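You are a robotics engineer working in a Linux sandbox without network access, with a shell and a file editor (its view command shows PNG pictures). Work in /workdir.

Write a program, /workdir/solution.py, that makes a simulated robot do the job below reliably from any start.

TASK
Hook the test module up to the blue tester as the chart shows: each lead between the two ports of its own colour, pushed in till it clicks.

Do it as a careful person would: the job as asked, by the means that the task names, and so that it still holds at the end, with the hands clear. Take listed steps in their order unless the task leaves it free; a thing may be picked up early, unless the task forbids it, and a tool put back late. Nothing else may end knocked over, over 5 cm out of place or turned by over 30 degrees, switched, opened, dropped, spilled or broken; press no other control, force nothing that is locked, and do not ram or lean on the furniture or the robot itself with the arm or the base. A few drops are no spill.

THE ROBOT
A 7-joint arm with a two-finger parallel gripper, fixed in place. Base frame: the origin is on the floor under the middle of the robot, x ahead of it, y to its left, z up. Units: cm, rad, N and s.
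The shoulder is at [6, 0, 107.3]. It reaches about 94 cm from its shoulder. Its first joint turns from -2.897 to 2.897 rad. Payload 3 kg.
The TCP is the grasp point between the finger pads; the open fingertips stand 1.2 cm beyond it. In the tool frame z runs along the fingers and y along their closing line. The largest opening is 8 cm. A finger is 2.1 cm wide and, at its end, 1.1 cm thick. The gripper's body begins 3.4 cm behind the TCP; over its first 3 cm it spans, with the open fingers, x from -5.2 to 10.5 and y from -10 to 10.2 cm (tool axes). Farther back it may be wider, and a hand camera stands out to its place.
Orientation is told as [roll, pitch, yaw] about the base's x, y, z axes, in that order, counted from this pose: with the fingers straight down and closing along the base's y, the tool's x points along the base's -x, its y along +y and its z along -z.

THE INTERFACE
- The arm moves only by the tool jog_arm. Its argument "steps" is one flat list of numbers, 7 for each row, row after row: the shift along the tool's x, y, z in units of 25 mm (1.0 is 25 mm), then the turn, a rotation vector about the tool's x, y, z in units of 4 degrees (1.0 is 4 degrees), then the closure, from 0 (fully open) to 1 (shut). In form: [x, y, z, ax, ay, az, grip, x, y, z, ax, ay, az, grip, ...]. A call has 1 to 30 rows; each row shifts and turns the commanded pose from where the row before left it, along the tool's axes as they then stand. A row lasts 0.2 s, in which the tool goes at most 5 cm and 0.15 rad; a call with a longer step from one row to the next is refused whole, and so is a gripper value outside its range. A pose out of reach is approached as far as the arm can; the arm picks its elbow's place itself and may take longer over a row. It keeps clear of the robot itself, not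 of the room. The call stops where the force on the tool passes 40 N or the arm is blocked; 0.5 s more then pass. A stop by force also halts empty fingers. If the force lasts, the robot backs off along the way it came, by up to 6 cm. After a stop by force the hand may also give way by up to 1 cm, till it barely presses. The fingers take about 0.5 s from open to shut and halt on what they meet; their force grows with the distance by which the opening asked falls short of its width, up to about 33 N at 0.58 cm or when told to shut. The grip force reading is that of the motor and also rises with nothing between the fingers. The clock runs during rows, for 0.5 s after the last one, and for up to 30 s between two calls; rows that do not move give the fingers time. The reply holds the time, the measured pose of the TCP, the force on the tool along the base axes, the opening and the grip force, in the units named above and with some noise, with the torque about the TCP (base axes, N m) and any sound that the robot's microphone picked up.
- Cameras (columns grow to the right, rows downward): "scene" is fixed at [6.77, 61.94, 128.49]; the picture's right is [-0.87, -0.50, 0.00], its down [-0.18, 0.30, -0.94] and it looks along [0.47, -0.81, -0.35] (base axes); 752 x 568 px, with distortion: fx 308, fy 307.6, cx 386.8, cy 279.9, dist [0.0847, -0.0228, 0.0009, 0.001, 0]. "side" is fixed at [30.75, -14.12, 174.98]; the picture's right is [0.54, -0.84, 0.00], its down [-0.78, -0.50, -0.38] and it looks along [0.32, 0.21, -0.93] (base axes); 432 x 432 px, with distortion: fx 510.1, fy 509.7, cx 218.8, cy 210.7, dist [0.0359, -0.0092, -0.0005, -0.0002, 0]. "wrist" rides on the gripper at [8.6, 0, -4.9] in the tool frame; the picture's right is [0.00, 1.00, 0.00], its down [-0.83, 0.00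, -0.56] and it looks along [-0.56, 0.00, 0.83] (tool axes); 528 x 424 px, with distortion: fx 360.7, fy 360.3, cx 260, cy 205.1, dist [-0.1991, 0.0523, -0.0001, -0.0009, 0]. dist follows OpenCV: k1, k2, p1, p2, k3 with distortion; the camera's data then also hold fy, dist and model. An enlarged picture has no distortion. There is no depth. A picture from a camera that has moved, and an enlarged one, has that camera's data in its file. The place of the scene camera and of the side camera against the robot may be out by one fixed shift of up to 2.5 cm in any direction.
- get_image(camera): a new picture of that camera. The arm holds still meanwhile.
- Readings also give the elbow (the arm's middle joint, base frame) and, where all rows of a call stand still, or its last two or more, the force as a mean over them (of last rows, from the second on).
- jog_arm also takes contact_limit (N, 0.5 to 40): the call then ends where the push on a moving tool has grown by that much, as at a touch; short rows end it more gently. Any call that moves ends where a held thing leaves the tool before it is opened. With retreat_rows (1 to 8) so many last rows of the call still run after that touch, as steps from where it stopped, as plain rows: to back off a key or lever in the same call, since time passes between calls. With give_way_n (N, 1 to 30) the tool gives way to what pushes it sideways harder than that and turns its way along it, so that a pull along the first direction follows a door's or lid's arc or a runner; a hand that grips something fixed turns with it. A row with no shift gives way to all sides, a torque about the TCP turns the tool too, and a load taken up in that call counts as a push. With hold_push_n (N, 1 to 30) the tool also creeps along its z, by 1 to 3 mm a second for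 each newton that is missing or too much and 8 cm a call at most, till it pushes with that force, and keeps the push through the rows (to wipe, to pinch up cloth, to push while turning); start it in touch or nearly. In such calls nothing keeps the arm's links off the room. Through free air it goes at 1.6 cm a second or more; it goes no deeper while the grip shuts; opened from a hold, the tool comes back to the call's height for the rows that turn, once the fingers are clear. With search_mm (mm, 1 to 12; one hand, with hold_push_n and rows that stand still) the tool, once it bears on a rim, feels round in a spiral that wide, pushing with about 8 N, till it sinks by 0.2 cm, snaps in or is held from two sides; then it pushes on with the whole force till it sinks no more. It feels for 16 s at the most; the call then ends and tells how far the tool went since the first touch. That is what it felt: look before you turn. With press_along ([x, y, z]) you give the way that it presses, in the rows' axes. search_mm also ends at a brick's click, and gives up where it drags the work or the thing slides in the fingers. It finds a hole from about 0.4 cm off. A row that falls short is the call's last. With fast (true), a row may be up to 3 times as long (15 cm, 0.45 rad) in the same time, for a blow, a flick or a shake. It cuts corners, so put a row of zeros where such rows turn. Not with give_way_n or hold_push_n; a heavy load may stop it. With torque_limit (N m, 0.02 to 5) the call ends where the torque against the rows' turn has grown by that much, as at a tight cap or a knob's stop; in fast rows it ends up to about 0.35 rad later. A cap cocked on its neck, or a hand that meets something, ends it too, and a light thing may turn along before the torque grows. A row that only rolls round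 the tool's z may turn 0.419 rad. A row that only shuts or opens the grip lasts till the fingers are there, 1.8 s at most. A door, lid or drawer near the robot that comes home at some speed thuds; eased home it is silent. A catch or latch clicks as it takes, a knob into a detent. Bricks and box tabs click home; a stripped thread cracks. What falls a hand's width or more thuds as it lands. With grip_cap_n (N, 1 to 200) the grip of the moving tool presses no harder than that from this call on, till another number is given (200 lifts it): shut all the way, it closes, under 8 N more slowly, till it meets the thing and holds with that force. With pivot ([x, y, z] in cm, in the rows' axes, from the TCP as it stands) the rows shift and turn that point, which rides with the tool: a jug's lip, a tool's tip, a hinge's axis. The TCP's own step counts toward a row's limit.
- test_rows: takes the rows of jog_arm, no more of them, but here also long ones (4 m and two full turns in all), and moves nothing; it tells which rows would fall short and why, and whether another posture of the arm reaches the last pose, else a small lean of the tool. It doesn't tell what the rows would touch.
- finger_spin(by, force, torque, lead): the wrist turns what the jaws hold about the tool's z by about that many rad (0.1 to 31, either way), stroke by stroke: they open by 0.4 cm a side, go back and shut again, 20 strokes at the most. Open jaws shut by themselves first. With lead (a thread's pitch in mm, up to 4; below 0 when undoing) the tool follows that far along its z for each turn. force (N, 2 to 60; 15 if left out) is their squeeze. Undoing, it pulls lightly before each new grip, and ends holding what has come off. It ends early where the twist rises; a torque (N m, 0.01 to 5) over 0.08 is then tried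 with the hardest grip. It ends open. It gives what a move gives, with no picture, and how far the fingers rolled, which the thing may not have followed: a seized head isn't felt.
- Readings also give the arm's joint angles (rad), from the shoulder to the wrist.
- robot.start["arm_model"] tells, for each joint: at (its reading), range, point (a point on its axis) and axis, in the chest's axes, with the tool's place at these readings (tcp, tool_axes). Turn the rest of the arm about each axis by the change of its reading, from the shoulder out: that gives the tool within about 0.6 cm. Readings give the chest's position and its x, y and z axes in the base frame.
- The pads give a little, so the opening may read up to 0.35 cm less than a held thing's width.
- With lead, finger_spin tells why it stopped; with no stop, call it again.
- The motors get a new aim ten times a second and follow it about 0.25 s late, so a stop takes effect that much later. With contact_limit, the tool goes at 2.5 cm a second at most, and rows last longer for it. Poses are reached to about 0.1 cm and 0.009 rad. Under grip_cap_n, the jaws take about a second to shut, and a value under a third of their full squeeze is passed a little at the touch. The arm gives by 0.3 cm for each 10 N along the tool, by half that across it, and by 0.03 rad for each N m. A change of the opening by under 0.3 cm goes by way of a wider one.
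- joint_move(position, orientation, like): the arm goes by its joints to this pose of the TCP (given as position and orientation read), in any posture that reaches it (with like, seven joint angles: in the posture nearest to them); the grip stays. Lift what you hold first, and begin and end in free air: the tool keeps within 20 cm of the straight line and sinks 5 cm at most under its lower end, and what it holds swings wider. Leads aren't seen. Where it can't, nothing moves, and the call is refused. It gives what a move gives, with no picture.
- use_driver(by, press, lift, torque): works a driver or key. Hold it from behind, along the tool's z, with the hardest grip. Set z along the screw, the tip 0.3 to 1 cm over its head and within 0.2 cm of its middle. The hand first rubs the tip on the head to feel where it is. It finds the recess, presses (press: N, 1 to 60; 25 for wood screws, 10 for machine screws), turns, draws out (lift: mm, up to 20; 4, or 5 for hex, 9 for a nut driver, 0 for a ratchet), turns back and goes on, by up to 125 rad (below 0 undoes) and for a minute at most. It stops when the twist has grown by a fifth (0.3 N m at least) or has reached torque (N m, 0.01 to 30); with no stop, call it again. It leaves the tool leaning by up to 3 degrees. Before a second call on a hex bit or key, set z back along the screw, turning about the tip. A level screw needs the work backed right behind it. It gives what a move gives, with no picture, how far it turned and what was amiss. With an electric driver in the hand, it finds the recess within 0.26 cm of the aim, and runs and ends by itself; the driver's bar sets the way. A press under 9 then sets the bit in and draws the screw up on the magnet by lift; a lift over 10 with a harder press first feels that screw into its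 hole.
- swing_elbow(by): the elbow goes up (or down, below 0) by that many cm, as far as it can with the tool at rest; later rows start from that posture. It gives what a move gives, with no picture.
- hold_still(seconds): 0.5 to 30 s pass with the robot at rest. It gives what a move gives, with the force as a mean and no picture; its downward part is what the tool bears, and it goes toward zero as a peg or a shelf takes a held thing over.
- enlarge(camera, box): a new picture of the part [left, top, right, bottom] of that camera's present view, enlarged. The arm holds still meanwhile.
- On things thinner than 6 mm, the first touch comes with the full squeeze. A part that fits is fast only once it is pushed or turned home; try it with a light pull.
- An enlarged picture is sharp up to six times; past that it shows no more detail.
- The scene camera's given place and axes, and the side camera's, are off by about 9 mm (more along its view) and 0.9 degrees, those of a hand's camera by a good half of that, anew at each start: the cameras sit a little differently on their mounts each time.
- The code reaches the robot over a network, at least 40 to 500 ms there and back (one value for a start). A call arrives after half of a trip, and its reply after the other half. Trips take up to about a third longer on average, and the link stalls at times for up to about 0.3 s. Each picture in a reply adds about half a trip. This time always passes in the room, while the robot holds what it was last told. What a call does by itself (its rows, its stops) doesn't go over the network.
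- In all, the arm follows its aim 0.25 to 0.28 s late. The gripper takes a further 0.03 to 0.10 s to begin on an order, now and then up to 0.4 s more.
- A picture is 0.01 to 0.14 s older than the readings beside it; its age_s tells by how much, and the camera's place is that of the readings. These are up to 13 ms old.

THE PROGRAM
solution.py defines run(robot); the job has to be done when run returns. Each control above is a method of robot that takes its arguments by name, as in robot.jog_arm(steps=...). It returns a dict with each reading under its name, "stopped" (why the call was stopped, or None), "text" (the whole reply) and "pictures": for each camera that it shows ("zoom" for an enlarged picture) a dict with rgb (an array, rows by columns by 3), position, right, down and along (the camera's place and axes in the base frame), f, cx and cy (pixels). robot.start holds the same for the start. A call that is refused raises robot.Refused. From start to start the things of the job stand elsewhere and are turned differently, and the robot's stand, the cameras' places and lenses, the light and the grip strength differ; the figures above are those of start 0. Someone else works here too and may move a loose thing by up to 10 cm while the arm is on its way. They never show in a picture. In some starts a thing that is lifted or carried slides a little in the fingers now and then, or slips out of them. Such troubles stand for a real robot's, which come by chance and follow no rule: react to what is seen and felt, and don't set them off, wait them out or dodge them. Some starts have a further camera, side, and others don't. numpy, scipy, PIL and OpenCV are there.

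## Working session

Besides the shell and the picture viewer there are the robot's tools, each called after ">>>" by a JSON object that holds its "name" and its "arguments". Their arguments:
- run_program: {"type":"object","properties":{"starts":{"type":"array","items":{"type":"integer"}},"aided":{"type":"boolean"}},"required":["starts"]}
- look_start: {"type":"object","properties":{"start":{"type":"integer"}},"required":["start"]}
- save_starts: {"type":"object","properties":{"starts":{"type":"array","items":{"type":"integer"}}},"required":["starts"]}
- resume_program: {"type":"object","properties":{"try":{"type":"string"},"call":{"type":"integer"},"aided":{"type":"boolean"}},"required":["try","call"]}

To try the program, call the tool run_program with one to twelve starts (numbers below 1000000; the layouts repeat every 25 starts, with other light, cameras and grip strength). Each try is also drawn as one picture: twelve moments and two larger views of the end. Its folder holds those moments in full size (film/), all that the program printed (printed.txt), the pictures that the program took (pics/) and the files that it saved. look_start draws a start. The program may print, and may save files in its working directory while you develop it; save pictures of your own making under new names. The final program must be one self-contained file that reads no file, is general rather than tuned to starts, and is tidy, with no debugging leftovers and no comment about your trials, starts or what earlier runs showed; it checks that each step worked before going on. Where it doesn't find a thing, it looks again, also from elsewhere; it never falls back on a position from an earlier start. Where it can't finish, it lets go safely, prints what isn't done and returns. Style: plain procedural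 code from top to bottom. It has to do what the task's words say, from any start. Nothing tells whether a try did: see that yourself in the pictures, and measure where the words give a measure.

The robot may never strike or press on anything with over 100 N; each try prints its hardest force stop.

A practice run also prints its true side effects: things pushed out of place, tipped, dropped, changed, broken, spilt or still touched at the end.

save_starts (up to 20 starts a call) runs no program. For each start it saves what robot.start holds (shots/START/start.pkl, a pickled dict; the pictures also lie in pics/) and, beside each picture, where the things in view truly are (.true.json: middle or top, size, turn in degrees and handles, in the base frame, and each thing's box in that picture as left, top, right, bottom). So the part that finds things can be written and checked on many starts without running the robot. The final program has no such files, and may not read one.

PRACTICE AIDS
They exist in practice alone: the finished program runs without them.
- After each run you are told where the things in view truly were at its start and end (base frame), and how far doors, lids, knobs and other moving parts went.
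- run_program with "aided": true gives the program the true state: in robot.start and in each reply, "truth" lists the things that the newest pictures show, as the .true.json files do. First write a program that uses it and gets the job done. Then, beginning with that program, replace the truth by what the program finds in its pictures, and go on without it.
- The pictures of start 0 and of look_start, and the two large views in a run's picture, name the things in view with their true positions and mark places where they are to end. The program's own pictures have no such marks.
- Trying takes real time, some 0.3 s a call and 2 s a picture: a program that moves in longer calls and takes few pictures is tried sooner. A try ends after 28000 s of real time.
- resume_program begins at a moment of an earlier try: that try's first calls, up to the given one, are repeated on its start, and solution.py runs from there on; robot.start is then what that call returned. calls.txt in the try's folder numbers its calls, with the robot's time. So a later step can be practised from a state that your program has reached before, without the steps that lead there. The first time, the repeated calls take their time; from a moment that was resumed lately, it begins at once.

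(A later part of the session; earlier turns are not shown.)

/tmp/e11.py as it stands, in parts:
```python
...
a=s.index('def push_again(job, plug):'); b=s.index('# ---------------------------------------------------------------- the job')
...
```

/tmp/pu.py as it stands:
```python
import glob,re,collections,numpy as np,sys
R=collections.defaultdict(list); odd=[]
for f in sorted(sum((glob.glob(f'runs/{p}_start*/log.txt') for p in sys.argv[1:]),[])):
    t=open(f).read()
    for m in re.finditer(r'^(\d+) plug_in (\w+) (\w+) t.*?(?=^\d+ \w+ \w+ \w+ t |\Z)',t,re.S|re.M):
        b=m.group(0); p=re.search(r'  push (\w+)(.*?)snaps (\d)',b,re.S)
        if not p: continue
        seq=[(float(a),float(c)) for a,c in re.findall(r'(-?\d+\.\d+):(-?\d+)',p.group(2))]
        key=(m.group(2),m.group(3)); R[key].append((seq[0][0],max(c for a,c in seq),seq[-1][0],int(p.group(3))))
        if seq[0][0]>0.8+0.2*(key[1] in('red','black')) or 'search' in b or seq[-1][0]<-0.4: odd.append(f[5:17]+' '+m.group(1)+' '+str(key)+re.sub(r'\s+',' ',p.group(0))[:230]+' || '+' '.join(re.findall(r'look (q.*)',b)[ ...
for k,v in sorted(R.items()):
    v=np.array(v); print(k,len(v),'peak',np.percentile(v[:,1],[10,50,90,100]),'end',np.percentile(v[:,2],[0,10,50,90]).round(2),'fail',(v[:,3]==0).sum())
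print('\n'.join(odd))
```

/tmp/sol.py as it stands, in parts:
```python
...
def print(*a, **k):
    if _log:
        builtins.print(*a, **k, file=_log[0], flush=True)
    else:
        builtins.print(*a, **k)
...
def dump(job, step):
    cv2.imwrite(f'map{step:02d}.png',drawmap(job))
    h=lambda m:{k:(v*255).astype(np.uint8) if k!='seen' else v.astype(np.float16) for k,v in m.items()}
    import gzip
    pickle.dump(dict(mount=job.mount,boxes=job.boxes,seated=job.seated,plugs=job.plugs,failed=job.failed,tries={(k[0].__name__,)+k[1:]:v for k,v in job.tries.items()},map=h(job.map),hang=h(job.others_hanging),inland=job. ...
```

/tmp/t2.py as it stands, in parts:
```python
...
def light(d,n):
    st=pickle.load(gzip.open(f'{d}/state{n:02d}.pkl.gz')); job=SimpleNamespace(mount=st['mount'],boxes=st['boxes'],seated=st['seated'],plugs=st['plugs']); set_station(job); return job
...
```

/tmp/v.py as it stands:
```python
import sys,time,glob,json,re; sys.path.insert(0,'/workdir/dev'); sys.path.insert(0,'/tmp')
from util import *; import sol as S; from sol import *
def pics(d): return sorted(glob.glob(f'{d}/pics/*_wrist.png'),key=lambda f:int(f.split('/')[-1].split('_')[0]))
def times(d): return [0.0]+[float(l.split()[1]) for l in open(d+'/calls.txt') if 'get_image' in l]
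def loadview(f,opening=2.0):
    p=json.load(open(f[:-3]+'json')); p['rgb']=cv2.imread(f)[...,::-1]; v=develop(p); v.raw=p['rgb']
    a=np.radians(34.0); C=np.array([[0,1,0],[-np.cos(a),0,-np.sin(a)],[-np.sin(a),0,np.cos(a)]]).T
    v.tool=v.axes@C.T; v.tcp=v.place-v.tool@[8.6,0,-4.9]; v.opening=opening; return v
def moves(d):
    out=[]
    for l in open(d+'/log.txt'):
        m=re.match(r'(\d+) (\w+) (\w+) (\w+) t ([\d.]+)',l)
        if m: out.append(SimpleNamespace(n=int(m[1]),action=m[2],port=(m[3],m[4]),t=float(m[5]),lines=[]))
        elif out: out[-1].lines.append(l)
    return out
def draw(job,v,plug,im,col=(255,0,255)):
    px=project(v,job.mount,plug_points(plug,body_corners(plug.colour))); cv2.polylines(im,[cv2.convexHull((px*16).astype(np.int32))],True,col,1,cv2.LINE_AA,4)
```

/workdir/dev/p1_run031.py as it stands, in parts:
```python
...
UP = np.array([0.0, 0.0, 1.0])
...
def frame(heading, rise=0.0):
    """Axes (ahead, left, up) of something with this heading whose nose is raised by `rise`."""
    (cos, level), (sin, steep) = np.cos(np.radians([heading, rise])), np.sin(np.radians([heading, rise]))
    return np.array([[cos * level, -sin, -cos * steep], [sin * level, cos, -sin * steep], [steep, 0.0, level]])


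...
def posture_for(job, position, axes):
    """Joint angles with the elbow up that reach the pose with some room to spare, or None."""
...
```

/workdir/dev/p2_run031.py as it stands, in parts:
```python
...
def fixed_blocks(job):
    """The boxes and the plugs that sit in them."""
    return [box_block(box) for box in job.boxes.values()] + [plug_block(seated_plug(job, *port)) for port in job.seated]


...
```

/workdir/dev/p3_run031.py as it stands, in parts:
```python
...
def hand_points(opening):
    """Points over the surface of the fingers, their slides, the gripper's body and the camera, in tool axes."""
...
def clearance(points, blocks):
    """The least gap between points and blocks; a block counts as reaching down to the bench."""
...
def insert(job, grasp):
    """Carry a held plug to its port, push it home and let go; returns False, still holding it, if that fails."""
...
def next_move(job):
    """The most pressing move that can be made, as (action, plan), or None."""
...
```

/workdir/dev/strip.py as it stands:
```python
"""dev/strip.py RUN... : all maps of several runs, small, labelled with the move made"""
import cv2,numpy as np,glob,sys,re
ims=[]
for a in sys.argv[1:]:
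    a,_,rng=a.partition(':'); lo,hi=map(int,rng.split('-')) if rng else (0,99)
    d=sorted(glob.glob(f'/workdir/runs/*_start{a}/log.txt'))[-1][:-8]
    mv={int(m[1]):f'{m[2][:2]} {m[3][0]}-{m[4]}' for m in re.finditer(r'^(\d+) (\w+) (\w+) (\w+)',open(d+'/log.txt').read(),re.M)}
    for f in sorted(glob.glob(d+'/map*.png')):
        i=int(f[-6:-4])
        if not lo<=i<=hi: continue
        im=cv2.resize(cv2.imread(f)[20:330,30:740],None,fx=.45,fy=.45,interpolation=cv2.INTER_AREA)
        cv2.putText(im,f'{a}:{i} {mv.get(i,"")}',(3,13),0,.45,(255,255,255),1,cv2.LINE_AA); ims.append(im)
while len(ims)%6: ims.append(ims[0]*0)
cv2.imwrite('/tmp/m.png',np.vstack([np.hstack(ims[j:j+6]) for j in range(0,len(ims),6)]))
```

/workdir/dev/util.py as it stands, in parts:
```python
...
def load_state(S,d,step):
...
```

```bash
cd /workdir; ls runs/031_start906 | head -20; head -5 runs/031_start906/calls.txt | cut -c1-300; grep -n -i "stop\|touch" runs/031_start906/calls.txt | cut -c1-260 | head -40; cat dev/dbg.py | head -60
```

```text
calls.txt
film
film.png
log.txt
map00.png
map01.png
map02.png
map03.png
map04.png
map05.png
map06.png
map07.png
map08.png
map09.png
map10.png
map11.png
map12.png
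map13.png
map14.png
map15.png
1 2.6 s joint_move
2 4.0 s hold_still
3 4.2 s get_image
4 6.3 s joint_move
5 7.6 s hold_still


import builtins, pickle
_log = []
def print(*a, **k):
    if _log:
        builtins.print(*a, **k, file=_log[0], flush=True)
    else:
        builtins.print(*a, **k)
def quiet():
    _log.append(open('log.txt', 'w'))
def loud(*a):
    builtins.print(*a)
_notes = []
def note(job, name, value):
    _notes.append((name, job.reply['time'], value)); pickle.dump(_notes, open('notes.pkl', 'wb'))
def drawmap(job):
    m=job.map; im=np.zeros(m['red'].shape+(3,))
    for k,c in dict(bench=(90,130,90),red=(0,0,255),yellow=(0,230,230),blue=(255,100,0)).items(): im+=m[k][...,None]*np.array(c)
    im+=((m['seen']==0)*70)[...,None]; im+=np.max(list(job.others_hanging.values()),axis=0)[...,None]*np.array([90,0,90]); im=np.clip(im,0,255).astype(np.uint8)
    for c,ax,lo,hi in fixed_blocks(job)+[plug_block(p) for p in job.plugs]:
        a=map_cells(job,c+np.array([[lo[0],lo[1],0],[hi[0],lo[1],0],[hi[0],hi[1],0],[lo[0],hi[1],0]])@ax.T); cv2.polylines(im,[a.round().astype(np.int32)],True,(255,255,255),1)
    return im[::-1,::-1][30:400,60:820].copy()
def dump(job, step):
    cv2.imwrite(f'map{step:02d}.png',drawmap(job))
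    h=lambda m:{k:(v*255).astype(np.uint8) if k!='seen' else v.astype(np.float16) for k,v in m.items()}
    import gzip
    pickle.dump(dict(mount=job.mount,boxes=job.boxes,seated=job.seated,plugs=job.plugs,failed=job.failed,tries={(k[0].__name__,)+k[1:]:v for k,v in job.tries.items()},map=h(job.map),hang=h(job.others_hanging),inland=job.inland.astype(np.float16)),gzip.open(f'state{step:02d}.pkl.gz','wb',1))
```

```bash
cd /workdir; cat /tmp/g.py; sed -n 1,60p /tmp/t2.py; awk '$2>=940 && $2<=1020' runs/031_start906/calls.txt | head -60 | tr '\n' ';'
```

```text
import sys,time; sys.path.insert(0,'dev'); sys.path.insert(0,'/tmp')
from util import *; import sol as S; from sol import *
ims=[]
L=[a.split(':') for a in sys.argv[1:]]
for d,step in L:
    d='runs/'+d.replace('-','_start'); job=load_state(S,d,int(step)); t=time.time()
    m=next_move(job); im=S.drawmap(job); H,W=job.map['red'].shape
    px=lambda p:(lambda a:(int(W-1-a[0]-60),int(H-1-a[1]-30)))(map_cells(job,p))
    if m:
        a,g=m; print(d[5:],step,a.__name__,g.plug.port,f'{time.time()-t:.1f}s',end=' ')
        ps=[(g.position,g.axes)] if hasattr(g,'position') else []
        if hasattr(g,'grip'): print(g.grip.part,round(g.grip.behind),g.grip.turn,g.grip.tilt,g.opening,end='')
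        print()
        if a is shift:
            r=plan_rest(job,g); ps.append((r.position,r.axes)); h=heading_of(r.axes@g.axes.T@ahead(g.heading)); m0=r.position+g.grip.behind*ahead(h); cv2.arrowedLine(im,px(m0-2.8*ahead(h)),px(m0+2.8*ahead(h)),(255,0,255),3,tipLength=.3)

        ps+=getattr(g,'poses',[])[::2]
        for k,(p,ax) in enumerate(ps):
            cv2.line(im,px(p-10*ax[:,1]),px(p+10*ax[:,1]),(255,255,0) if k==0 else (200,200,200),1); cv2.line(im,px(p),px(p+8*ax[:,0]),(255,255,0) if k==0 else (200,200,200),1)
        cv2.putText(im,a.__name__,(5,60),0,.8,(255,255,255),2)
    im=cv2.resize(im[:320,30:730],None,fx=.8,fy=.8,interpolation=cv2.INTER_AREA); cv2.putText(im,d[5:]+' '+step+' '+(a.__name__ if m else ''),(5,20),0,.6,(255,255,255),1); ims.append(im)
while len(ims)%3: ims.append(ims[0]*0)
cv2.imwrite('/tmp/m.png',np.vstack([np.hstack(ims[j:j+3]) for j in range(0,len(ims),3)]))
import sys,gzip,os; sys.path.insert(0,'/tmp')
from ih import *
from multiprocessing import Pool
def light(d,n):
    st=pickle.load(gzip.open(f'{d}/state{n:02d}.pkl.gz')); job=SimpleNamespace(mount=st['mount'],boxes=st['boxes'],seated=st['seated'],plugs=st['plugs']); set_station(job); return job
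def behind_blocks(job,view):
    rows, columns = np.mgrid[0:424:2, 0:528:2]
    place, lines = sight_lines(view, job.mount, np.c_[columns.ravel(), rows.ravel()])
    hidden = lines[:, 2] > -0.1
    for middle, axes, low, high in fixed_blocks(job):
        start, way = (place - middle) @ axes, lines @ axes + 1e-9
        first, second = (low - 0.2 - start) / way, (high + 0.2 - start) / way
        enter, leave = np.minimum(first, second).max(1), np.maximum(first, second).min(1)
        hidden |= (enter < leave) & (leave > 0)
    return cv2.resize(hidden.reshape(rows.shape).astype(np.uint8), (528,424), interpolation=cv2.INTER_NEAREST)
def one(d):
    out=[]
    try: ms=inhand(d)
    except Exception as e: return out
    for m in ms:
        try: job=light(d,m.n)
        except Exception: continue
        view=loadview(m.file,m.opening); e=expected(m,view)
        height,width=view.bench.shape; res={}
        for colour in {o.colour for o in job.plugs}-{e.colour}:
            window=np.zeros((height,width),np.uint8)
            tips=project(view,job.mount,view.tcp+view.tool@[1.05,0,1.2])
            window[int(tips[1])-60:int(tips[1])-3,int(tips[0])-75:int(tips[0])+75]=1
            window&=1-behind_blocks(job,view)
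            if colour=='black':
                window&=open_bench(job,view)
                corners=1.1*np.array(list(itertools.product(*zip(*plug_block(e)[2:]))))
                cv2.fillConvexPoly(window,cv2.convexHull(project(view,job.mount,plug_points(e,corners)).astype(np.int32)),0)
            radius=cv2.distanceTransform(window*(view.maps[colour]>0.5),cv2.DIST_L2,5); rows=np.arange(height)
            place,lines=sight_lines(view,job.mount,np.c_[radius.argmax(1),rows]); depth=(place[2]-job.bench)/np.maximum(-lines[:,2],0.1)
            thick=(radius.max(1)>3.5)&(radius.max(1)*depth/view.lens[0,0]>1.6*LEAD_RADIUS[colour]); n0=thick.sum()
            for o in job.plugs:
                if o.port!=m.port: thick&=np.linalg.norm(np.cross(o.middle-place,lines),axis=1)>2.4*np.linalg.norm(lines,axis=1)
            if n0: out.append((int(thick.sum()),int(n0),colour,d,m.n,m.file,[l.strip() for l in m.lines if 'passenger' in l or 'PUT' in l],int(tips[1])))
    return out+[('n',len(ms))]
if __name__=='__main__':
    ds=[d for d in sorted(glob.glob('runs/0[12]*_start*')) if int(d[5:8]) in (14,15,16,17,18,19,20,21,23,27,28) and os.path.exists(d+'/log.txt')]
    R=sum(Pool(6).map(one,ds),[]); print(len(ds),sum(r[1] for r in R if r[0]=='n')); R=sorted((r for r in R if r[0]!='n'),reverse=True)
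    ims=[]
    for r in R[:24]:
        print(r[:3],r[3][5:],r[4],r[6],r[7]); im=cv2.resize(cv2.imread(r[5])[130:390,134:394],(240,240)); cv2.putText(im,f'{r[3][5:8]}-{r[3][-3:]}:{r[4]} {r[2]} {r[0]}',(2,14),0,.5,(255,255,255),1); ims.append(im)
    while len(ims)%8: ims.append(ims[0]*0)
    cv2.imwrite('/tmp/m.png',np.vstack([np.hstack(ims[i:i+8]) for i in range(0,len(ims),8)]))
516 940.2 s jog_arm;517 941.2 s jog_arm;518 942.1 s jog_arm;519 943.6 s jog_arm;520 945.3 s jog_arm;521 946.5 s jog_arm;522 949.7 s joint_move;523 951.0 s hold_still;524 951.3 s get_image;525 954.2 s joint_move;526 955.6 s hold_still;527 955.9 s get_image;528 958.8 s jog_arm;529 961.0 s joint_move;530 962.4 s hold_still;531 962.7 s get_image;532 966.1 s joint_move;533 967.5 s hold_still;534 967.7 s get_image;535 969.9 s jog_arm;536 973.2 s joint_move;537 974.6 s hold_still;538 974.8 s get_image;539 977.6 s joint_move;540 979.0 s hold_still;541 979.2 s get_image;542 984.1 s joint_move;543 985.3 s jog_arm;544 988.0 s jog_arm;545 989.4 s hold_still;546 989.7 s get_image;547 992.6 s jog_arm;548 993.9 s hold_still;549 994.2 s get_image;550 996.2 s jog_arm;551 997.8 s jog_arm;552 999.0 s jog_arm;553 1002.2 s joint_move;554 1003.6 s hold_still;555 1003.9 s get_image;556 1006.9 s joint_move;557 1008.2 s hold_still;558 1008.5 s get_image;559 1012.0 s jog_arm;560 1013.5 s joint_move;561 1014.8 s hold_still;562 1015.1 s get_image;563 1018.4 s joint_move;564 1019.8 s hold_still;565 1020.0 s get_image;
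```

```bash
cd /workdir; cat > /tmp/t6.py <<'E'
import sys,io,contextlib; sys.path.insert(0,'dev'); sys.path.insert(0,'/tmp')
from util import *; import sol as S; from sol import *
for d,step,dz in (('031_start906',7,2.41),('031_start906',9,1.93),('031_start906',20,2.11),('031_start906',21,3.04)):
    job=load_state(S,'runs/'+d,step)
    with contextlib.redirect_stdout(io.StringIO()): a,g=next_move(job)
    P=hand_points(g.opening)
    for z in (dz,dz-.5,0):
        pts=g.position+z*UP+P@g.axes.T
        c=[clearance(p[None],fixed_blocks(job)) for p in pts]; i=int(np.argmin(c))
        print(step,a.__name__,g.grip.turn,g.grip.tilt,z,'clear',round(c[i],2),P[i].round(1),'rel box',((pts[i]-job.boxes['module'].middle)@frame(job.boxes['module'].heading)).round(1), posture_for(job,g.position+z*UP,g.axes).round(2))
E
python /tmp/t6.py; awk '$2>=925 && $2<=946' runs/031_start906/calls.txt | tr '\n' ';'; ls runs/031_start906/pics | wc -l
```

```text
7 plug_in 0 10.0 2.41 clear 0.8 [ 3.6 -6.3 -5.9] rel box [-0.5 15.2  4.6] [ 1.35  1.05  0.02  1.19  0.19  0.92 -1.7 ]
7 plug_in 0 10.0 1.9100000000000001 clear 0.52 [ 3.6 -6.3 -5.9] rel box [-0.5 15.2  4.1] [ 1.35  1.06  0.02  1.18  0.19  0.91 -1.7 ]
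7 plug_in 0 10.0 0 clear 0.51 [ 3.6 -6.3 -5.9] rel box [-0.5 15.2  2.2] [ 1.35  1.1   0.03  1.16  0.2   0.9  -1.71]
9 plug_in 8 10.0 1.93 clear 0.81 [ 3.6 -7.9 -5.9] rel box [-0.7 15.9  4.1] [ 1.36  1.    0.03  1.29  0.2   0.85 -1.64]
9 plug_in 8 10.0 1.43 clear 0.8 [ 3.6 -7.9 -5.9] rel box [-0.7 15.9  3.6] [ 1.36  1.01  0.03  1.28  0.2   0.85 -1.65]
9 plug_in 8 10.0 0 clear 0.8 [ 3.6 -7.9 -5.9] rel box [-0.7 15.9  2.2] [ 1.36  1.04  0.03  1.27  0.21  0.83 -1.65]
20 lay_out 15 4.0 2.11 clear 1.06 [ 3.7 -5.  -4.5] rel box [-0.5 16.4  3.3] [ 1.4   1.24  0.01  0.84  0.06  1.03 -1.15]
20 lay_out 15 4.0 1.6099999999999999 clear 1.05 [ 3.6 -6.3 -5.9] rel box [ 0.8 16.5  4.2] [ 1.4   1.25  0.01  0.83  0.06  1.03 -1.15]
20 lay_out 15 4.0 0 clear 1.04 [ 3.6 -6.3 -5.9] rel box [ 0.8 16.5  2.6] [ 1.4   1.29  0.01  0.8   0.06  1.02 -1.15]
21 lay_out 30 4.0 3.04 clear 1.14 [ 9.6 -1.5 -5. ] rel box [-1.1 10.5  4.3] [ 1.4   1.2   0.01  0.88  0.07  1.05 -1.43]
21 lay_out 30 4.0 2.54 clear 1.1 [ 9.6 -1.5 -5. ] rel box [-1.1 10.5  3.8] [ 1.4   1.22  0.01  0.87  0.07  1.05 -1.43]
21 lay_out 30 4.0 0 clear 0.72 [10.6 -1.5 -6.4] rel box [-0.7  9.4  2.6] [ 1.4   1.28  0.01  0.82  0.07  1.03 -1.43]
508 928.2 s joint_move;509 929.4 s jog_arm;510 932.1 s jog_arm;511 933.5 s hold_still;512 933.8 s get_image;513 936.8 s jog_arm;514 938.1 s hold_still;515 938.4 s get_image;516 940.2 s jog_arm;517 941.2 s jog_arm;518 942.1 s jog_arm;519 943.6 s jog_arm;520 945.3 s jog_arm;290
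```

```bash
cd /workdir; cat > /tmp/t7.py <<'E'
import sys,io,contextlib,re,glob; sys.path.insert(0,'dev'); sys.path.insert(0,'/tmp')
from util import *; import sol as S; from sol import *
from multiprocessing import Pool
def edges(job):
    P=[]
    for m,ax,lo,hi in fixed_blocks(job)[:2]:
        c=[[lo[0],lo[1]],[hi[0],lo[1]],[hi[0],hi[1]],[lo[0],hi[1]]]
        for a,b in zip(c,c[1:]+c[:1]):
            for s in np.linspace(0,1,120): P.append(m+ax@np.r_[np.array(a)*(1-s)+np.array(b)*s,hi[2]])
    return np.array(P)
def one(a):
    d,step,off,line=a
    job=load_state(S,d,step)
    with contextlib.redirect_stdout(io.StringIO()): m=next_move(job)
    if not m or not hasattr(m[1],'grip'): return None
    g=m[1]; L=(edges(job)-g.position-off)@g.axes
    pts=g.position+off+hand_points(g.opening)@g.axes.T
    return d[5:],step,line,g.grip.turn,g.grip.tilt,round(clearance(pts,fixed_blocks(job)),2),L
jobs=[]
for d in sorted(glob.glob('runs/02[78]_start*'))+sorted(glob.glob('runs/031_start*')):
    step=None
    for l in open(d+'/log.txt'):
        m=re.match(r'(\d+) \w+ ',l)
        if m: step=int(m[1])
        m=re.search(r'touch \[([^\]]*)\]',l)
        if m: jobs.append((d,step,np.array(m[1].split(),float),l.strip()))
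R=[r for r in Pool(2).map(one,jobs) if r]
import matplotlib; matplotlib.use('Agg'); import matplotlib.pyplot as plt
fig,ax=plt.subplots(1,2,figsize=(15,8)); H=hand_points(4.0)
ax[0].scatter(H[:,0],H[:,1],c=H[:,2],s=8,vmin=-10,vmax=0); ax[1].scatter(H[:,0],H[:,2],c='k',s=8)
for r in R:
    print(r[:6]); L=r[6]; k=(np.abs(L[:,0])<14)&(np.abs(L[:,1])<14)
    if k.any():
        ax[0].plot(L[k,0],L[k,1],'.',ms=2,label=f'{r[0][-3:]}:{r[1]}'); ax[1].plot(L[k,0],L[k,2],'.',ms=2)
ax[0].legend(); ax[0].set_aspect(1); ax[1].set_aspect(1); plt.tight_layout(); plt.savefig('/tmp/m.png',dpi=80)
E
python /tmp/t7.py
```

```text
Traceback (most recent call last):
  File "/tmp/t7.py", line 28, in <module>
    import matplotlib; matplotlib.use('Agg'); import matplotlib.pyplot as plt
    ^^^^^^^^^^^^^^^^^
ModuleNotFoundError: No module named 'matplotlib'
```

```bash
cd /workdir; python - <<'E'
s=open('/tmp/t7.py').read(); s=s[:s.index('import matplotlib')]
s+='''
im=np.full((700,1400,3),255,np.uint8); H=hand_points(4.0)
A=lambda p:(int(350+p[0]*22),int(350-p[1]*22)); B=lambda p:(int(1050+p[0]*22),int(450+p[2]*22))
for p in H: cv2.circle(im,A(p),2,(0,0,0),-1); cv2.circle(im,B(p),2,(0,0,0),-1)
C=[(255,0,0),(0,160,0),(0,0,255),(200,0,200),(0,160,200),(200,160,0),(100,100,100),(0,90,160),(120,0,60),(60,200,120),(255,120,120),(120,120,255)]
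for i,r in enumerate(R):
    print(r[:6]); L=r[6]; k=(np.abs(L[:,0])<14)&(np.abs(L[:,1])<14)
    for p in L[k]: cv2.circle(im,A(p),1,C[i%12],-1); cv2.circle(im,B(p),1,C[i%12],-1)
    cv2.putText(im,f'{r[0][-3:]}:{r[1]}',(690,20+18*i),0,.5,C[i%12],1)
cv2.imwrite('/tmp/m.png',im)
'''
open('/tmp/t7.py','w').write(s)
E
python /tmp/t7.py
```

```text
('027_start700', 0, 'touch [0.04 0.08 0.51] [-0.9, 1.3, 0.2] 15 4.0 4.1', 15, 4.0, 1.22)
('027_start702', 12, 'touch [ 0.09 -0.03  0.26] [-0.4, -0.2, 2.4] 0 4.0 2.8', 0, 4.0, 6.21)
('027_start712', 2, 'touch [-0.04  0.14  1.28] [-3.0, -0.1, 1.9] 8 10.0 3.8', 8, 10.0, 0.52)
('028_start807', 11, 'early touch [0.18 0.12 3.16] [1.8, 0.3, 3.7]', 15, 27.0, 0.66)
('028_start814', 4, 'touch [-0.04  0.1   0.72] [-0.6, 0.0, 0.2] 8 10.0 3.8', 8, 10.0, 1.53)
('031_start906', 7, 'touch [-0.07  0.01  2.41] [-0.4, -1.4, 0.5] 0 10.0 3.5', 0, 10.0, 0.82)
('031_start906', 9, 'touch [-0.01 -0.05  1.93] [0.0, 0.2, 0.3] 16 20.0 4.2', 8, 10.0, 0.84)
('031_start906', 10, 'touch [0.06 0.04 1.92] [0.3, -0.2, -0.3] 16 20.0 4.2', 8, 10.0, 0.72)
('031_start906', 20, 'touch [0.09 0.11 2.11] [-0.2, 0.1, 0.5] 15 4.0 4.4', 15, 4.0, 1.0)
('031_start906', 21, 'early touch [0.01 0.11 3.04] [0.5, -0.2, 0.9]', 30, 4.0, 1.05)
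('031_start912', 2, 'touch [-0.11  0.    1.24] [-0.1, 0.3, 0.1] 8 10.0 3.8', 16, 10.0, 1.5)
```

View /tmp/m.png

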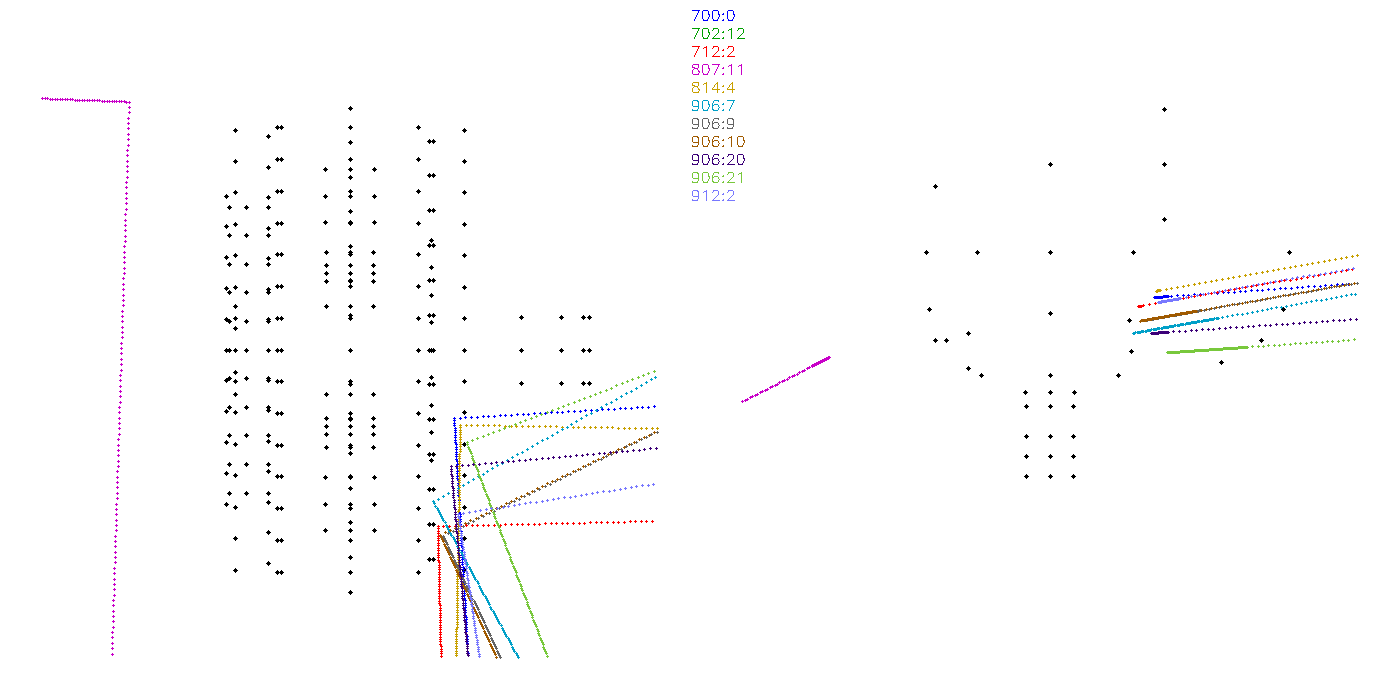

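```bash
cd /workdir; cat /tmp/ih.py | head -50; cat > /tmp/t8.py <<'E'
import sys,gzip,os; sys.path.insert(0,'/tmp')
from t2 import *
def edges(job):
    P=[]
    for m,ax,lo,hi in fixed_blocks(job)[:2]:
        c=[[lo[0],lo[1]],[hi[0],lo[1]],[hi[0],hi[1]],[lo[0],hi[1]]]
        for a,b in zip(c,c[1:]+c[:1]):
            for s in np.linspace(0,1,120): P.append(m+ax@np.r_[np.array(a)*(1-s)+np.array(b)*s,hi[2]])
    return np.array(P)
def one(d):
    out=[]; fs=pics(d); ts=times(d)[-len(fs):]
    for m in moves(d):
        L=[l for l in m.lines if 'look q' in l]
        if len(L)!=2: continue
        T=[l for l in m.lines if 'touch [' in l]; G=[l for l in m.lines if l.startswith('  grip')]
        if not T and not G: continue
        job=light(d,m.n); k=[i for i,t in enumerate(ts) if t>m.t+1.5][1]; v=loadview(fs[k])
        dz=float(re.search(r'touch \[([^\]]*)\]',T[0])[1].split()[2]) if T else 0
        P=(edges(job)-(v.tcp+(dz-4)*UP))@v.tool
        P=P[(P[:,0]>0)&(P[:,0]<12)&(np.abs(P[:,1])<11)]
        if len(P): out.append((d[5:8]+d[-4:],m.n,bool(T),dz,P))
    return out
if __name__=='__main__':
    ds=[d for d in sorted(glob.glob('runs/0[23]*_start*')) if int(d[5:8]) in (20,21,23,27,28,31) and os.path.exists(d+'/log.txt')]
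    R=sum(Pool(2).map(one,ds),[]); pickle.dump(R,open('/tmp/R.pkl','wb'))
    for r in sorted(R,key=lambda r:r[4][:,0].min()):
        P=r[4]; s=P[:,0]-0.0*np.abs(P[:,1]); i=np.lexsort((np.abs(P[:,1]),P[:,0].round(0)))[0]; j=np.argmin(np.hypot(P[:,0]-3.5,P[:,1]))
        if P[:,0].min()<7.5: print(r[:4],'minx',P[np.argmin(P[:,0])].round(1),'corner',P[j].round(1))
E
python /tmp/t8.py
```

```text
import sys; sys.path.insert(0,'/tmp')
from v import *
def inhand(d):
    """(move, file, expected plug) for the picture after each lift"""
    fs=pics(d); ts=times(d); ms=moves(d); out=[]
    for m,nx in zip(ms,ms[1:]+[None]):
        if m.action!='plug_in': continue
        g=[l for l in m.lines if l.startswith('  grip')]; c=[l for l in m.lines if l.startswith('  carry')]
        if not g or not c or ' True ' not in c[0]: continue
        k=[i for i,t in enumerate(ts) if t>m.t+1.5]
        if len(k)<3: continue
        i=k[2]; x=re.search(r'grip ([\d.]+) \[(.*?)\].* turn (-?\d+) tilt ([\d.]+)',g[0]); tilt=float(x[4])
        m.file=fs[i]; m.tilt=tilt; m.opening=float(x[1]); m.err=np.array(x[2].split(),float); m.before=fs[i-2:i]
        m.push=' '.join(l.strip() for l in m.lines if 'push' in l); m.d=d; out.append(m)
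    return out
def expected(m,v):
    held=nominal_hold(m.port[1],m.tilt,0.8 if m.tilt>25 else 0.6)-hand_axes(0,m.tilt).T@(m.err*[1,0,1])
    return make_plug(m.port[1],v.tcp+v.tool@held,heading_of(v.tool[:,1])-90,np.degrees(np.arcsin(-v.tool[2,0]))-m.tilt)
def mount(d):
    import gzip; return SimpleNamespace(mount=pickle.load(gzip.open(d+'/state00.pkl.gz'))['mount'])
if __name__=='__main__':
    ims=[]
    for a in sys.argv[1:]:
        d,_,ns=a.partition(':'); d='runs/'+d.replace('-','_start'); job=mount(d)
        for m in inhand(d):
            if ns and str(m.n) not in ns.split(','): continue
            v=loadview(m.file); im=np.clip(255*(v.raw[...,::-1]/255.)**0.7,0,255).astype(np.uint8).copy(); draw(job,v,expected(m,v),im)
            im=cv2.resize(im[250:410,185:345],(240,240)); cv2.putText(im,f'{d[-3:]}:{m.n} {m.tilt:.0f}',(2,14),0,.5,(255,255,255),1); ims.append(im)
    while len(ims)%8: ims.append(ims[0]*0)
    cv2.imwrite('/tmp/m.png',np.vstack([np.hstack(ims[i:i+8]) for i in range(0,len(ims),8)]))multiprocessing.pool.RemoteTraceback: 
"""
Traceback (most recent call last):
  File "/tmp/t8.py", line 17, in one
    job=light(d,m.n); k=[i for i,t in enumerate(ts) if t>m.t+1.5][1]; v=loadview(fs[k])
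                                                                                 ~~^^^
IndexError: list index out of range
"""

The above exception was the direct cause of the following exception:

Traceback (most recent call last):
  File "/tmp/t8.py", line 25, in <module>
    R=sum(Pool(2).map(one,ds),[]); pickle.dump(R,open('/tmp/R.pkl','wb'))
          ~~~~~~~~~~~^^^^^^^^
IndexError: list index out of range
```

```bash
cd /workdir; sed -i 's/        job=light(d,m.n); k=\[i for i,t in enumerate(ts) if t>m.t+1.5\]\[1\]; v=loadview(fs\[k\])/        if len(times(d))!=len(fs): continue\n        job=light(d,m.n); k=[i for i,t in enumerate(ts) if t>m.t+1.5][1]; v=loadview(fs[k])/' /tmp/t8.py; python /tmp/t8.py
```

```text
('027t710', 8, False, 0) minx [  0.  -11.   -7.3] corner [  3.2 -10.8  -8.5]
('027t712', 12, False, 0) minx [  0.5  10.9 -11.3] corner [  0.5  10.9 -11.3]
('027t710', 11, False, 0) minx [  3.  -11.   -8.4] corner [  7.3  -9.1 -10. ]
('031t911', 6, False, 0) minx [  3.1 -10.9  -7.3] corner [  3.5 -10.   -7.4]
('031t910', 2, False, 0) minx [  3.3 -10.9  -7.2] corner [  6.1 -10.2  -7.4]
('023t612', 2, True, 1.23) minx [ 3.4 -8.3 -6.5] corner [ 3.7 -8.3 -6.5]
('028t814', 4, True, 0.72) minx [  3.6 -10.9  -6.9] corner [ 4.5 -4.2 -7.1]
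('023t610', 2, False, 0) minx [  3.6 -11.   -7.4] corner [  6.2 -10.3  -7.6]
('031t913', 4, False, 0) minx [ 3.6 -9.6 -7.7] corner [ 5.9 -9.1 -8.1]
('031t912', 2, True, 1.24) minx [ 3.7 -8.2 -6.5] corner [ 3.7 -8.2 -6.5]
('031t906', 7, True, 2.41) minx [ 3.8 -6.9 -5.3] corner [ 6.7 -5.2 -5.8]
('027t710', 2, False, 0) minx [  3.9 -11.   -7.3] corner [  6.1 -10.4  -7.5]
('027t712', 2, True, 1.28) minx [ 3.9 -8.  -6.5] corner [ 3.9 -8.  -6.5]
('031t906', 21, True, 3.04) minx [ 3.9 -5.4 -5.3] corner [ 4.2 -5.3 -5.4]
('027t710', 0, False, 0) minx [  4.  -10.9  -7.4] corner [ 4.7 -8.2 -7.5]
('023t606', 5, True, 1.67) minx [ 4.1 -7.  -5.8] corner [ 6.9 -5.1 -6. ]
('031t906', 20, True, 2.11) minx [ 4.2 -5.4 -5.3] corner [ 4.2 -5.4 -5.3]
('023t616', 5, False, 0) minx [ 4.2 -9.6 -7.4] corner [ 8.  -7.3 -7.7]
('031t912', 3, False, 0) minx [  4.3 -11.   -7.4] corner [ 4.5 -8.7 -7.4]
('023t612', 3, False, 0) minx [  4.3 -11.   -7.3] corner [ 4.5 -8.9 -7.3]
('023t610', 0, False, 0) minx [  4.3 -10.9  -7.5] corner [ 5.  -8.1 -7.5]
('031t910', 0, False, 0) minx [  4.4 -11.   -7.2] corner [ 5.  -8.1 -7.3]
('023t613', 4, True, 0.76) minx [ 4.5 -7.8 -7.1] corner [ 5.7 -7.4 -7.4]
('031t906', 6, False, 0) minx [ 4.5 -6.9 -7.5] corner [ 6.8 -5.6 -7.6]
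('023t611', 5, False, 0) minx [  4.6 -10.9  -7.8] corner [ 4.7 -7.9 -7.8]
('027t700', 0, True, 0.51) minx [ 4.6 -3.  -6.9] corner [ 4.6 -3.  -6.9]
('031t900', 0, False, 0) minx [ 4.7 -3.1 -7.4] corner [ 4.7 -3.1 -7.4]
('027t711', 5, False, 0) minx [  4.7 -10.9  -7.9] corner [ 4.8 -8.  -7.9]
('031t911', 5, False, 0) minx [  4.7 -10.9  -7.9] corner [ 4.8 -8.  -7.9]
('031t906', 10, True, 1.92) minx [ 4.7 -7.3 -7. ] corner [ 7.5 -5.1 -8. ]
('028t820', 5, False, 0) minx [  4.7 -10.9  -7.4] corner [ 5.4 -7.5 -7.5]
('031t902', 13, False, 0) minx [  4.8  11.  -15.4] corner [  4.9  10.5 -15.5]
('031t906', 11, False, 0) minx [ 4.8 -7.3 -8.7] corner [ 7.4 -5.4 -9.5]
('023t600', 0, False, 0) minx [ 4.8 -3.  -7.3] corner [ 4.8 -3.  -7.3]
('031t906', 9, True, 1.93) minx [ 4.8 -7.2 -6.9] corner [ 7.6 -5.  -7.9]
('031t905', 2, False, 0) minx [ 4.8 -7.5 -7.5] corner [ 6.5 -6.8 -7.6]
('023t605', 2, False, 0) minx [ 4.9 -7.4 -7.4] corner [ 6.3 -6.8 -7.5]
('028t814', 15, False, 0) minx [  5.1  11.  -15.7] corner [  6.4   3.2 -16.3]
('027t716', 5, False, 0) minx [ 5.2 -9.4 -7.5] corner [ 8.7 -6.7 -7.7]
('023t613', 19, False, 0) minx [  5.2  11.  -15.6] corner [  5.8  10.8 -15.9]
('023t606', 0, False, 0) minx [  5.3 -10.9  -7.4] corner [ 5.6 -9.8 -7.4]
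('023t602', 1, False, 0) minx [ 5.4 -6.7 -7.5] corner [ 5.4 -6.7 -7.5]
('031t906', 0, False, 0) minx [  5.4 -10.9  -7.4] corner [ 5.8 -9.6 -7.4]
('031t902', 1, False, 0) minx [ 5.5 -6.9 -7.5] corner [ 5.5 -6.9 -7.5]
('027t702', 0, False, 0) minx [ 5.5 -7.1 -7.5] corner [ 5.5 -7.1 -7.5]
('027t706', 0, False, 0) minx [  5.5 -10.9  -7.5] corner [ 5.9 -9.4 -7.6]
('028t820', 12, False, 0) minx [  5.6  11.  -15.8] corner [  6.2  10.8 -16.1]
('031t902', 5, False, 0) minx [  5.7  10.9 -11.6] corner [  5.7  10.9 -11.6]
('028t814', 13, False, 0) minx [  5.8  11.  -16.1] corner [  9.2   8.7 -18.2]
('023t606', 12, False, 0) minx [  5.8  11.  -11.6] corner [  7.2   7.9 -11.7]
('023t601', 15, False, 0) minx [  5.8   6.7 -11.7] corner [  5.8   6.7 -11.7]
('031t916', 16, False, 0) minx [  5.8  10.9 -11.6] corner [  8.8   2.1 -11.8]
('031t910', 10, False, 0) minx [  5.8 -10.9  -7.4] corner [ 8.4 -9.7 -7.6]
('028t803', 2, False, 0) minx [  5.8 -11.   -9.5] corner [  6.  -10.9  -9.6]
('027t705', 15, False, 0) minx [  5.9  10.9 -11.7] corner [  7.8   1.8 -11.9]
('023t600', 10, False, 0) minx [  6.1  11.  -11.7] corner [  7.2   4.2 -11.8]
('023t615', 4, False, 0) minx [  6.3   7.  -11.8] corner [  6.3   7.  -11.8]
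('023t601', 11, False, 0) minx [  6.3  11.  -11.7] corner [  6.5   2.9 -11.7]
('027t715', 9, False, 0) minx [  6.3   7.5 -11.8] corner [  6.3   7.5 -11.8]
('031t900', 12, False, 0) minx [  6.6  10.9 -11.7] corner [  6.7   3.  -11.7]
('028t821', 8, False, 0) minx [  6.6  10.9 -11.7] corner [ 10.7   5.8 -12.1]
('028t817', 6, False, 0) minx [  6.7   9.8 -11.7] corner [  9.9   6.6 -12. ]
('027t713', 4, False, 0) minx [  6.7 -11.   -9.7] corner [  6.7 -11.   -9.7]
('027t711', 10, False, 0) minx [  6.7   3.9 -11.8] corner [  6.7   3.9 -11.8]
('027t712', 9, False, 0) minx [  7.   11.  -11.8] corner [  7.   11.  -11.8]
('031t911', 12, False, 0) minx [  7.    3.9 -11.9] corner [  7.    3.9 -11.9]
('023t601', 13, False, 0) minx [  7.1   1.9 -11.8] corner [  7.1   1.9 -11.8]
('023t613', 5, False, 0) minx [ 7.1 -6.  -7.6] corner [ 7.1 -6.  -7.6]
('027t702', 13, False, 0) minx [  7.1   8.9 -11.8] corner [  7.4   8.8 -11.8]
('023t616', 18, False, 0) minx [  7.2  10.9 -17.2] corner [ 10.6   7.7 -19.2]
('023t615', 9, False, 0) minx [  7.3  11.  -11.8] corner [  9.4   9.7 -12. ]
('027t712', 3, False, 0) minx [ 7.5 -5.4 -7.6] corner [ 7.5 -5.4 -7.6]
('028t821', 16, False, 0) minx [  7.5   8.2 -11.8] corner [  7.5   8.2 -11.8]
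```

```bash
cd /workdir; python /tmp/ih.py 031-900:8,9,10,11; cp /tmp/m.png /tmp/a.png; python dev/strip.py 900:8-12; python - <<'E'
import cv2,numpy as np
a=cv2.imread('/tmp/a.png')[:,:960]; b=cv2.imread('/tmp/m.png')[:,:1600]
a=cv2.resize(a,(1600,400)); cv2.imwrite('/tmp/m.png',np.vstack([a,b]))
E
python /tmp/pu.py 031 | tail -30
```

```text
('module', 'black') 12 peak [14.1 15.  16.  23. ] end [-0.18 -0.08  0.04  0.13] fail 0
('module', 'blue') 12 peak [ 8.   9.  10.9 12. ] end [-0.12 -0.01  0.15  0.67] fail 0
('module', 'red') 12 peak [13. 15. 16. 16.] end [-0.25 -0.18 -0.06  0.06] fail 0
('module', 'yellow') 12 peak [ 9.  9. 10. 11.] end [-0.07 -0.07  0.02  0.15] fail 0
('tester', 'black') 14 peak [14.3 16.  23.3 26. ] end [-0.13 -0.08  0.07  0.32] fail 2
('tester', 'blue') 12 peak [ 7.  9. 10. 10.] end [0.05 0.1  0.23 0.72] fail 0
('tester', 'red') 12 peak [14.  15.  15.9 16. ] end [-0.05 -0.03  0.05  0.15] fail 0
('tester', 'yellow') 12 peak [ 8.  9. 10. 11.] end [-0.04 -0.01  0.1   0.24] fail 0
031_start900 9 ('tester', 'black') push True 1.41:1 1.41:4 1.39:9 M[0.01 0.05 0.03] search [-0.48 0. -0.38] op 1.9 0.48:4 0.47:9 0.47:13 0.47:16 0.42:21 0.38:22 0.33:26 snaps 0 || q0.90 d[ 0.14  0.02 -0.  ] h-0.8 r-0.0 grip 1.96 [-0.02 -0.07 -0.02] F[-0.1, 1.4, 0.0] c0.0 body1 turn 0 tilt 30.0 op 3.8 cov False
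031_start900 10 ('tester', 'black') push True 1.38:2 1.37:6 M[0. 0. 0.] search [-0.49 -0.01 -0.26] op 1.93 0.49:3 0.49:10 0.47:14 0.44:15 0.33:21 0.29:22 0.23:25 0.07:26 -0.02:26 snaps 0 || q0.97 d[ 0.11 -0.03 -0.  ] h-2.0 r-0.0 grip 1.93 [-0.06 -0.   -0.01] F[0.3, 0.5, 0.4] c0.0 body1 turn 0 tilt 30.0 op 3.8 cov False
031_start901 7 ('module', 'yellow') push True 0.85:1 0.78:2 0.71:2 0.56:4 0.51:6 0.45:7 0.33:9 0.13:7 -0.04:8 snaps 1 || q1.00 d[-0.12  0.08 -0.  ] h0.1 r-0.0 grip 1.55 [ 0.1 -0.  -0. ] F[1.3, 0.2, -0.1] c0.4 body1 turn 0 tilt 20.0 op 3.5 cov False
031_start901 13 ('tester', 'blue') push True 0.81:2 0.82:2 0.82:7 M[-0.04 0.06 0.03] search [-0.34 0.06 0.12] op 1.57 snaps 1 || q0.83 d[ 0.01 -0.02 -0.  ] h1.3 r-0.0 grip 1.57 [-0.09 -0.01  0.05] F[0.3, -0.5, 0.6] c1.5 body1 turn 16 tilt 30.0 op 4.2 cov False
031_start902 4 ('module', 'blue') push False 0.81:4 0.71:5 M[ 0.01 0.02 -0.05] search [-0.11 0.01 0.08] op 1.53 snaps 1 || q0.97 d[-0.02 -0.03 -0.  ] h0.1 r-0.0 grip 1.55 [-0.02  0.01 -0.02] F[0.4, 0.0, 0.5] c0.0 body1 turn 0 tilt 20.0 op 3.5 cov False
031_start902 11 ('module', 'red') push True 1.45:3 1.44:7 M[0.01 0. 0.02] search [-0.29 -0. -0.13] op 1.96 0.29:7 0.26:13 0.24:15 0.03:12 -0.11:12 snaps 1 || q1.00 d[0.1  0.01 0.  ] h0.3 r0.0 grip 1.96 [ 0.03 -0.02  0.01] F[-0.1, -0.6, 1.3] c0.0 body1 turn 0 tilt 20.0 op 3.8 cov False
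031_start902 13 ('tester', 'blue') push False 0.69:7 M[-0.03 0.03 -0.02] search [-0.18 -0.03 0.1 ] op 1.5 snaps 1 || q1.00 d[ 0.06 -0.02 -0.  ] h-1.9 r-0.0 grip 1.53 [-0.09  0.07  0.01] F[0.5, 0.1, 0.5] c0.5 body1 turn 0 tilt 30.0 op 3.5 cov False
031_start905 7 ('module', 'black') push True 1.57:1 M[-0. -0.06 0.01] search [-0.43 -0.14 -0.05] op 1.91 0.44:5 0.43:11 0.43:11 0.38:15 0.05:11 snaps 1 || q0.80 d[ 0.02  0.08 -0.  ] h2.1 r-0.0 grip 1.92 [-0.01  0.05 -0.05] F[0.0, 0.0, -0.3] c0.0 body1 turn 0 tilt 20.0 op 3.8 cov False
031_start905 14 ('tester', 'blue') push False 0.76:4 0.72:7 M[-0. 0.09 -0.06] search [-0.18 -0.06 0.11] op 1.57 snaps 1 || q0.95 d[-0.04  0.09 -0.  ] h-0.9 r-0.0 grip 1.57 [ 0.02 -0.03  0.02] F[-0.6, 0.4, 0.7] c0.0 body1 turn 0 tilt 30.0 op 3.5 cov False
031_start906 13 ('module', 'blue') push True 0.75:-1 0.76:1 0.75:8 M[-0.01 0.03 -0.08] search [-0.31 0. -0.01] op 1.54 snaps 1 || q0.95 d[ 0.1   0.02 -0.  ] h-1.2 r-0.0 grip 1.58 [ 0.03 -0.08 -0.04] F[-0.2, -0.3, -0.6] c1.5 body1 turn -16 tilt 30.0 op 4.2 cov False
031_start907 3 ('module', 'yellow') push True 0.85:0 0.78:1 0.63:3 0.57:5 0.46:5 0.37:8 0.31:10 0.05:7 -0.07:7 snaps 1 || q1.00 d[-0.07  0.12 -0.  ] h0.6 r-0.0 grip 1.56 [-0.05  0.06  0.06] F[0.1, -0.1, -0.1] c0.0 body1 turn 0 tilt 20.0 op 3.5 cov False
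031_start909 6 ('module', 'red') push True 1.32:0 1.25:3 1.01:1 0.91:3 0.83:6 0.65:3 0.48:5 0.43:5 0.37:8 0.30:12 0.27:13 0.19:15 -0.03:11 -0.18:11 snaps 1 || q1.00 d[ 0.    0.04 -0.  ] h0.0 r-0.0 grip 1.91 [-0.   -0.04  0.02] F[-0.5, -0.5, 0.3] c0.0 body1 turn 0 tilt 20.0 op 3.8 cov False
031_start909 9 ('tester', 'red') push True 1.57:2 M[-0.01 0. -0.06] search [-0.62 -0.11 -0. ] op 1.9 0.62:6 0.61:10 0.61:13 0.58:15 0.24:13 snaps 1 || q1.00 d[ 0.12  0.04 -0.  ] h-1.1 r-0.0 grip 1.9 [-0.08 -0.06  0.08] F[-0.2, -0.4, 2.9] c3.7 body1 turn -8 tilt 30.0 op 3.2 cov False
031_start909 14 ('tester', 'yellow') push True 0.80:0 0.80:5 M[-0.04 0.09 -0.08] search [-0.38 -0.07 0.13] op 1.54 snaps 1 || q1.00 d[-0.06  0.   -0.  ] h0.6 r-0.0 grip 1.55 [ 0.04  0.03 -0.  ] F[0.5, -0.6, -0.3] c0.8 body1 turn 8 tilt 30.0 op 3.8 cov False
031_start910 15 ('module', 'red') push True 1.15:-1 1.12:3 1.00:3 0.92:5 0.71:4 0.59:4 0.49:5 0.45:7 0.39:10 0.30:13 0.24:15 -0.06:11 snaps 1 || q1.00 d[ 0.08  0.04 -0.  ] h2.0 r-0.0 grip 1.92 [ 0.   -0.1   0.03] F[0.1, -0.2, 0.3] c0.0 body1 turn 0 tilt 20.0 op 3.8 cov False
031_start910 21 ('tester', 'blue') push False 0.68:5 M[ 0.04 -0.03 0.05] search [-0.11 -0.06 0.02] op 1.55 snaps 1 || q0.97 d[-0.04 -0.04 -0.  ] h-1.0 r-0.0 grip 1.55 [ 0.08  0.02 -0.06] F[-0.5, -1.2, -0.1] c0.0 body1 turn 0 tilt 30.0 op 3.5 cov False
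031_start911 7 ('module', 'black') push True 1.49:1 1.49:5 1.48:8 M[0.03 0.06 0. ] search [-0.55 -0.01 -0.28] op 1.91 0.55:4 0.53:11 0.49:15 0.45:16 0.39:18 0.31:23 0.18:21 -0.00:21 -0.08:20 snaps 1 || q0.82 d[ 0.04  0.01 -0.  ] h4.6 r-0.0 grip 1.91 [-0.06 -0.05  0.04] F[-1.0, -0.2, 0.8] c0.0 body1 turn 0 tilt 20.0 op 3.8 cov False
```

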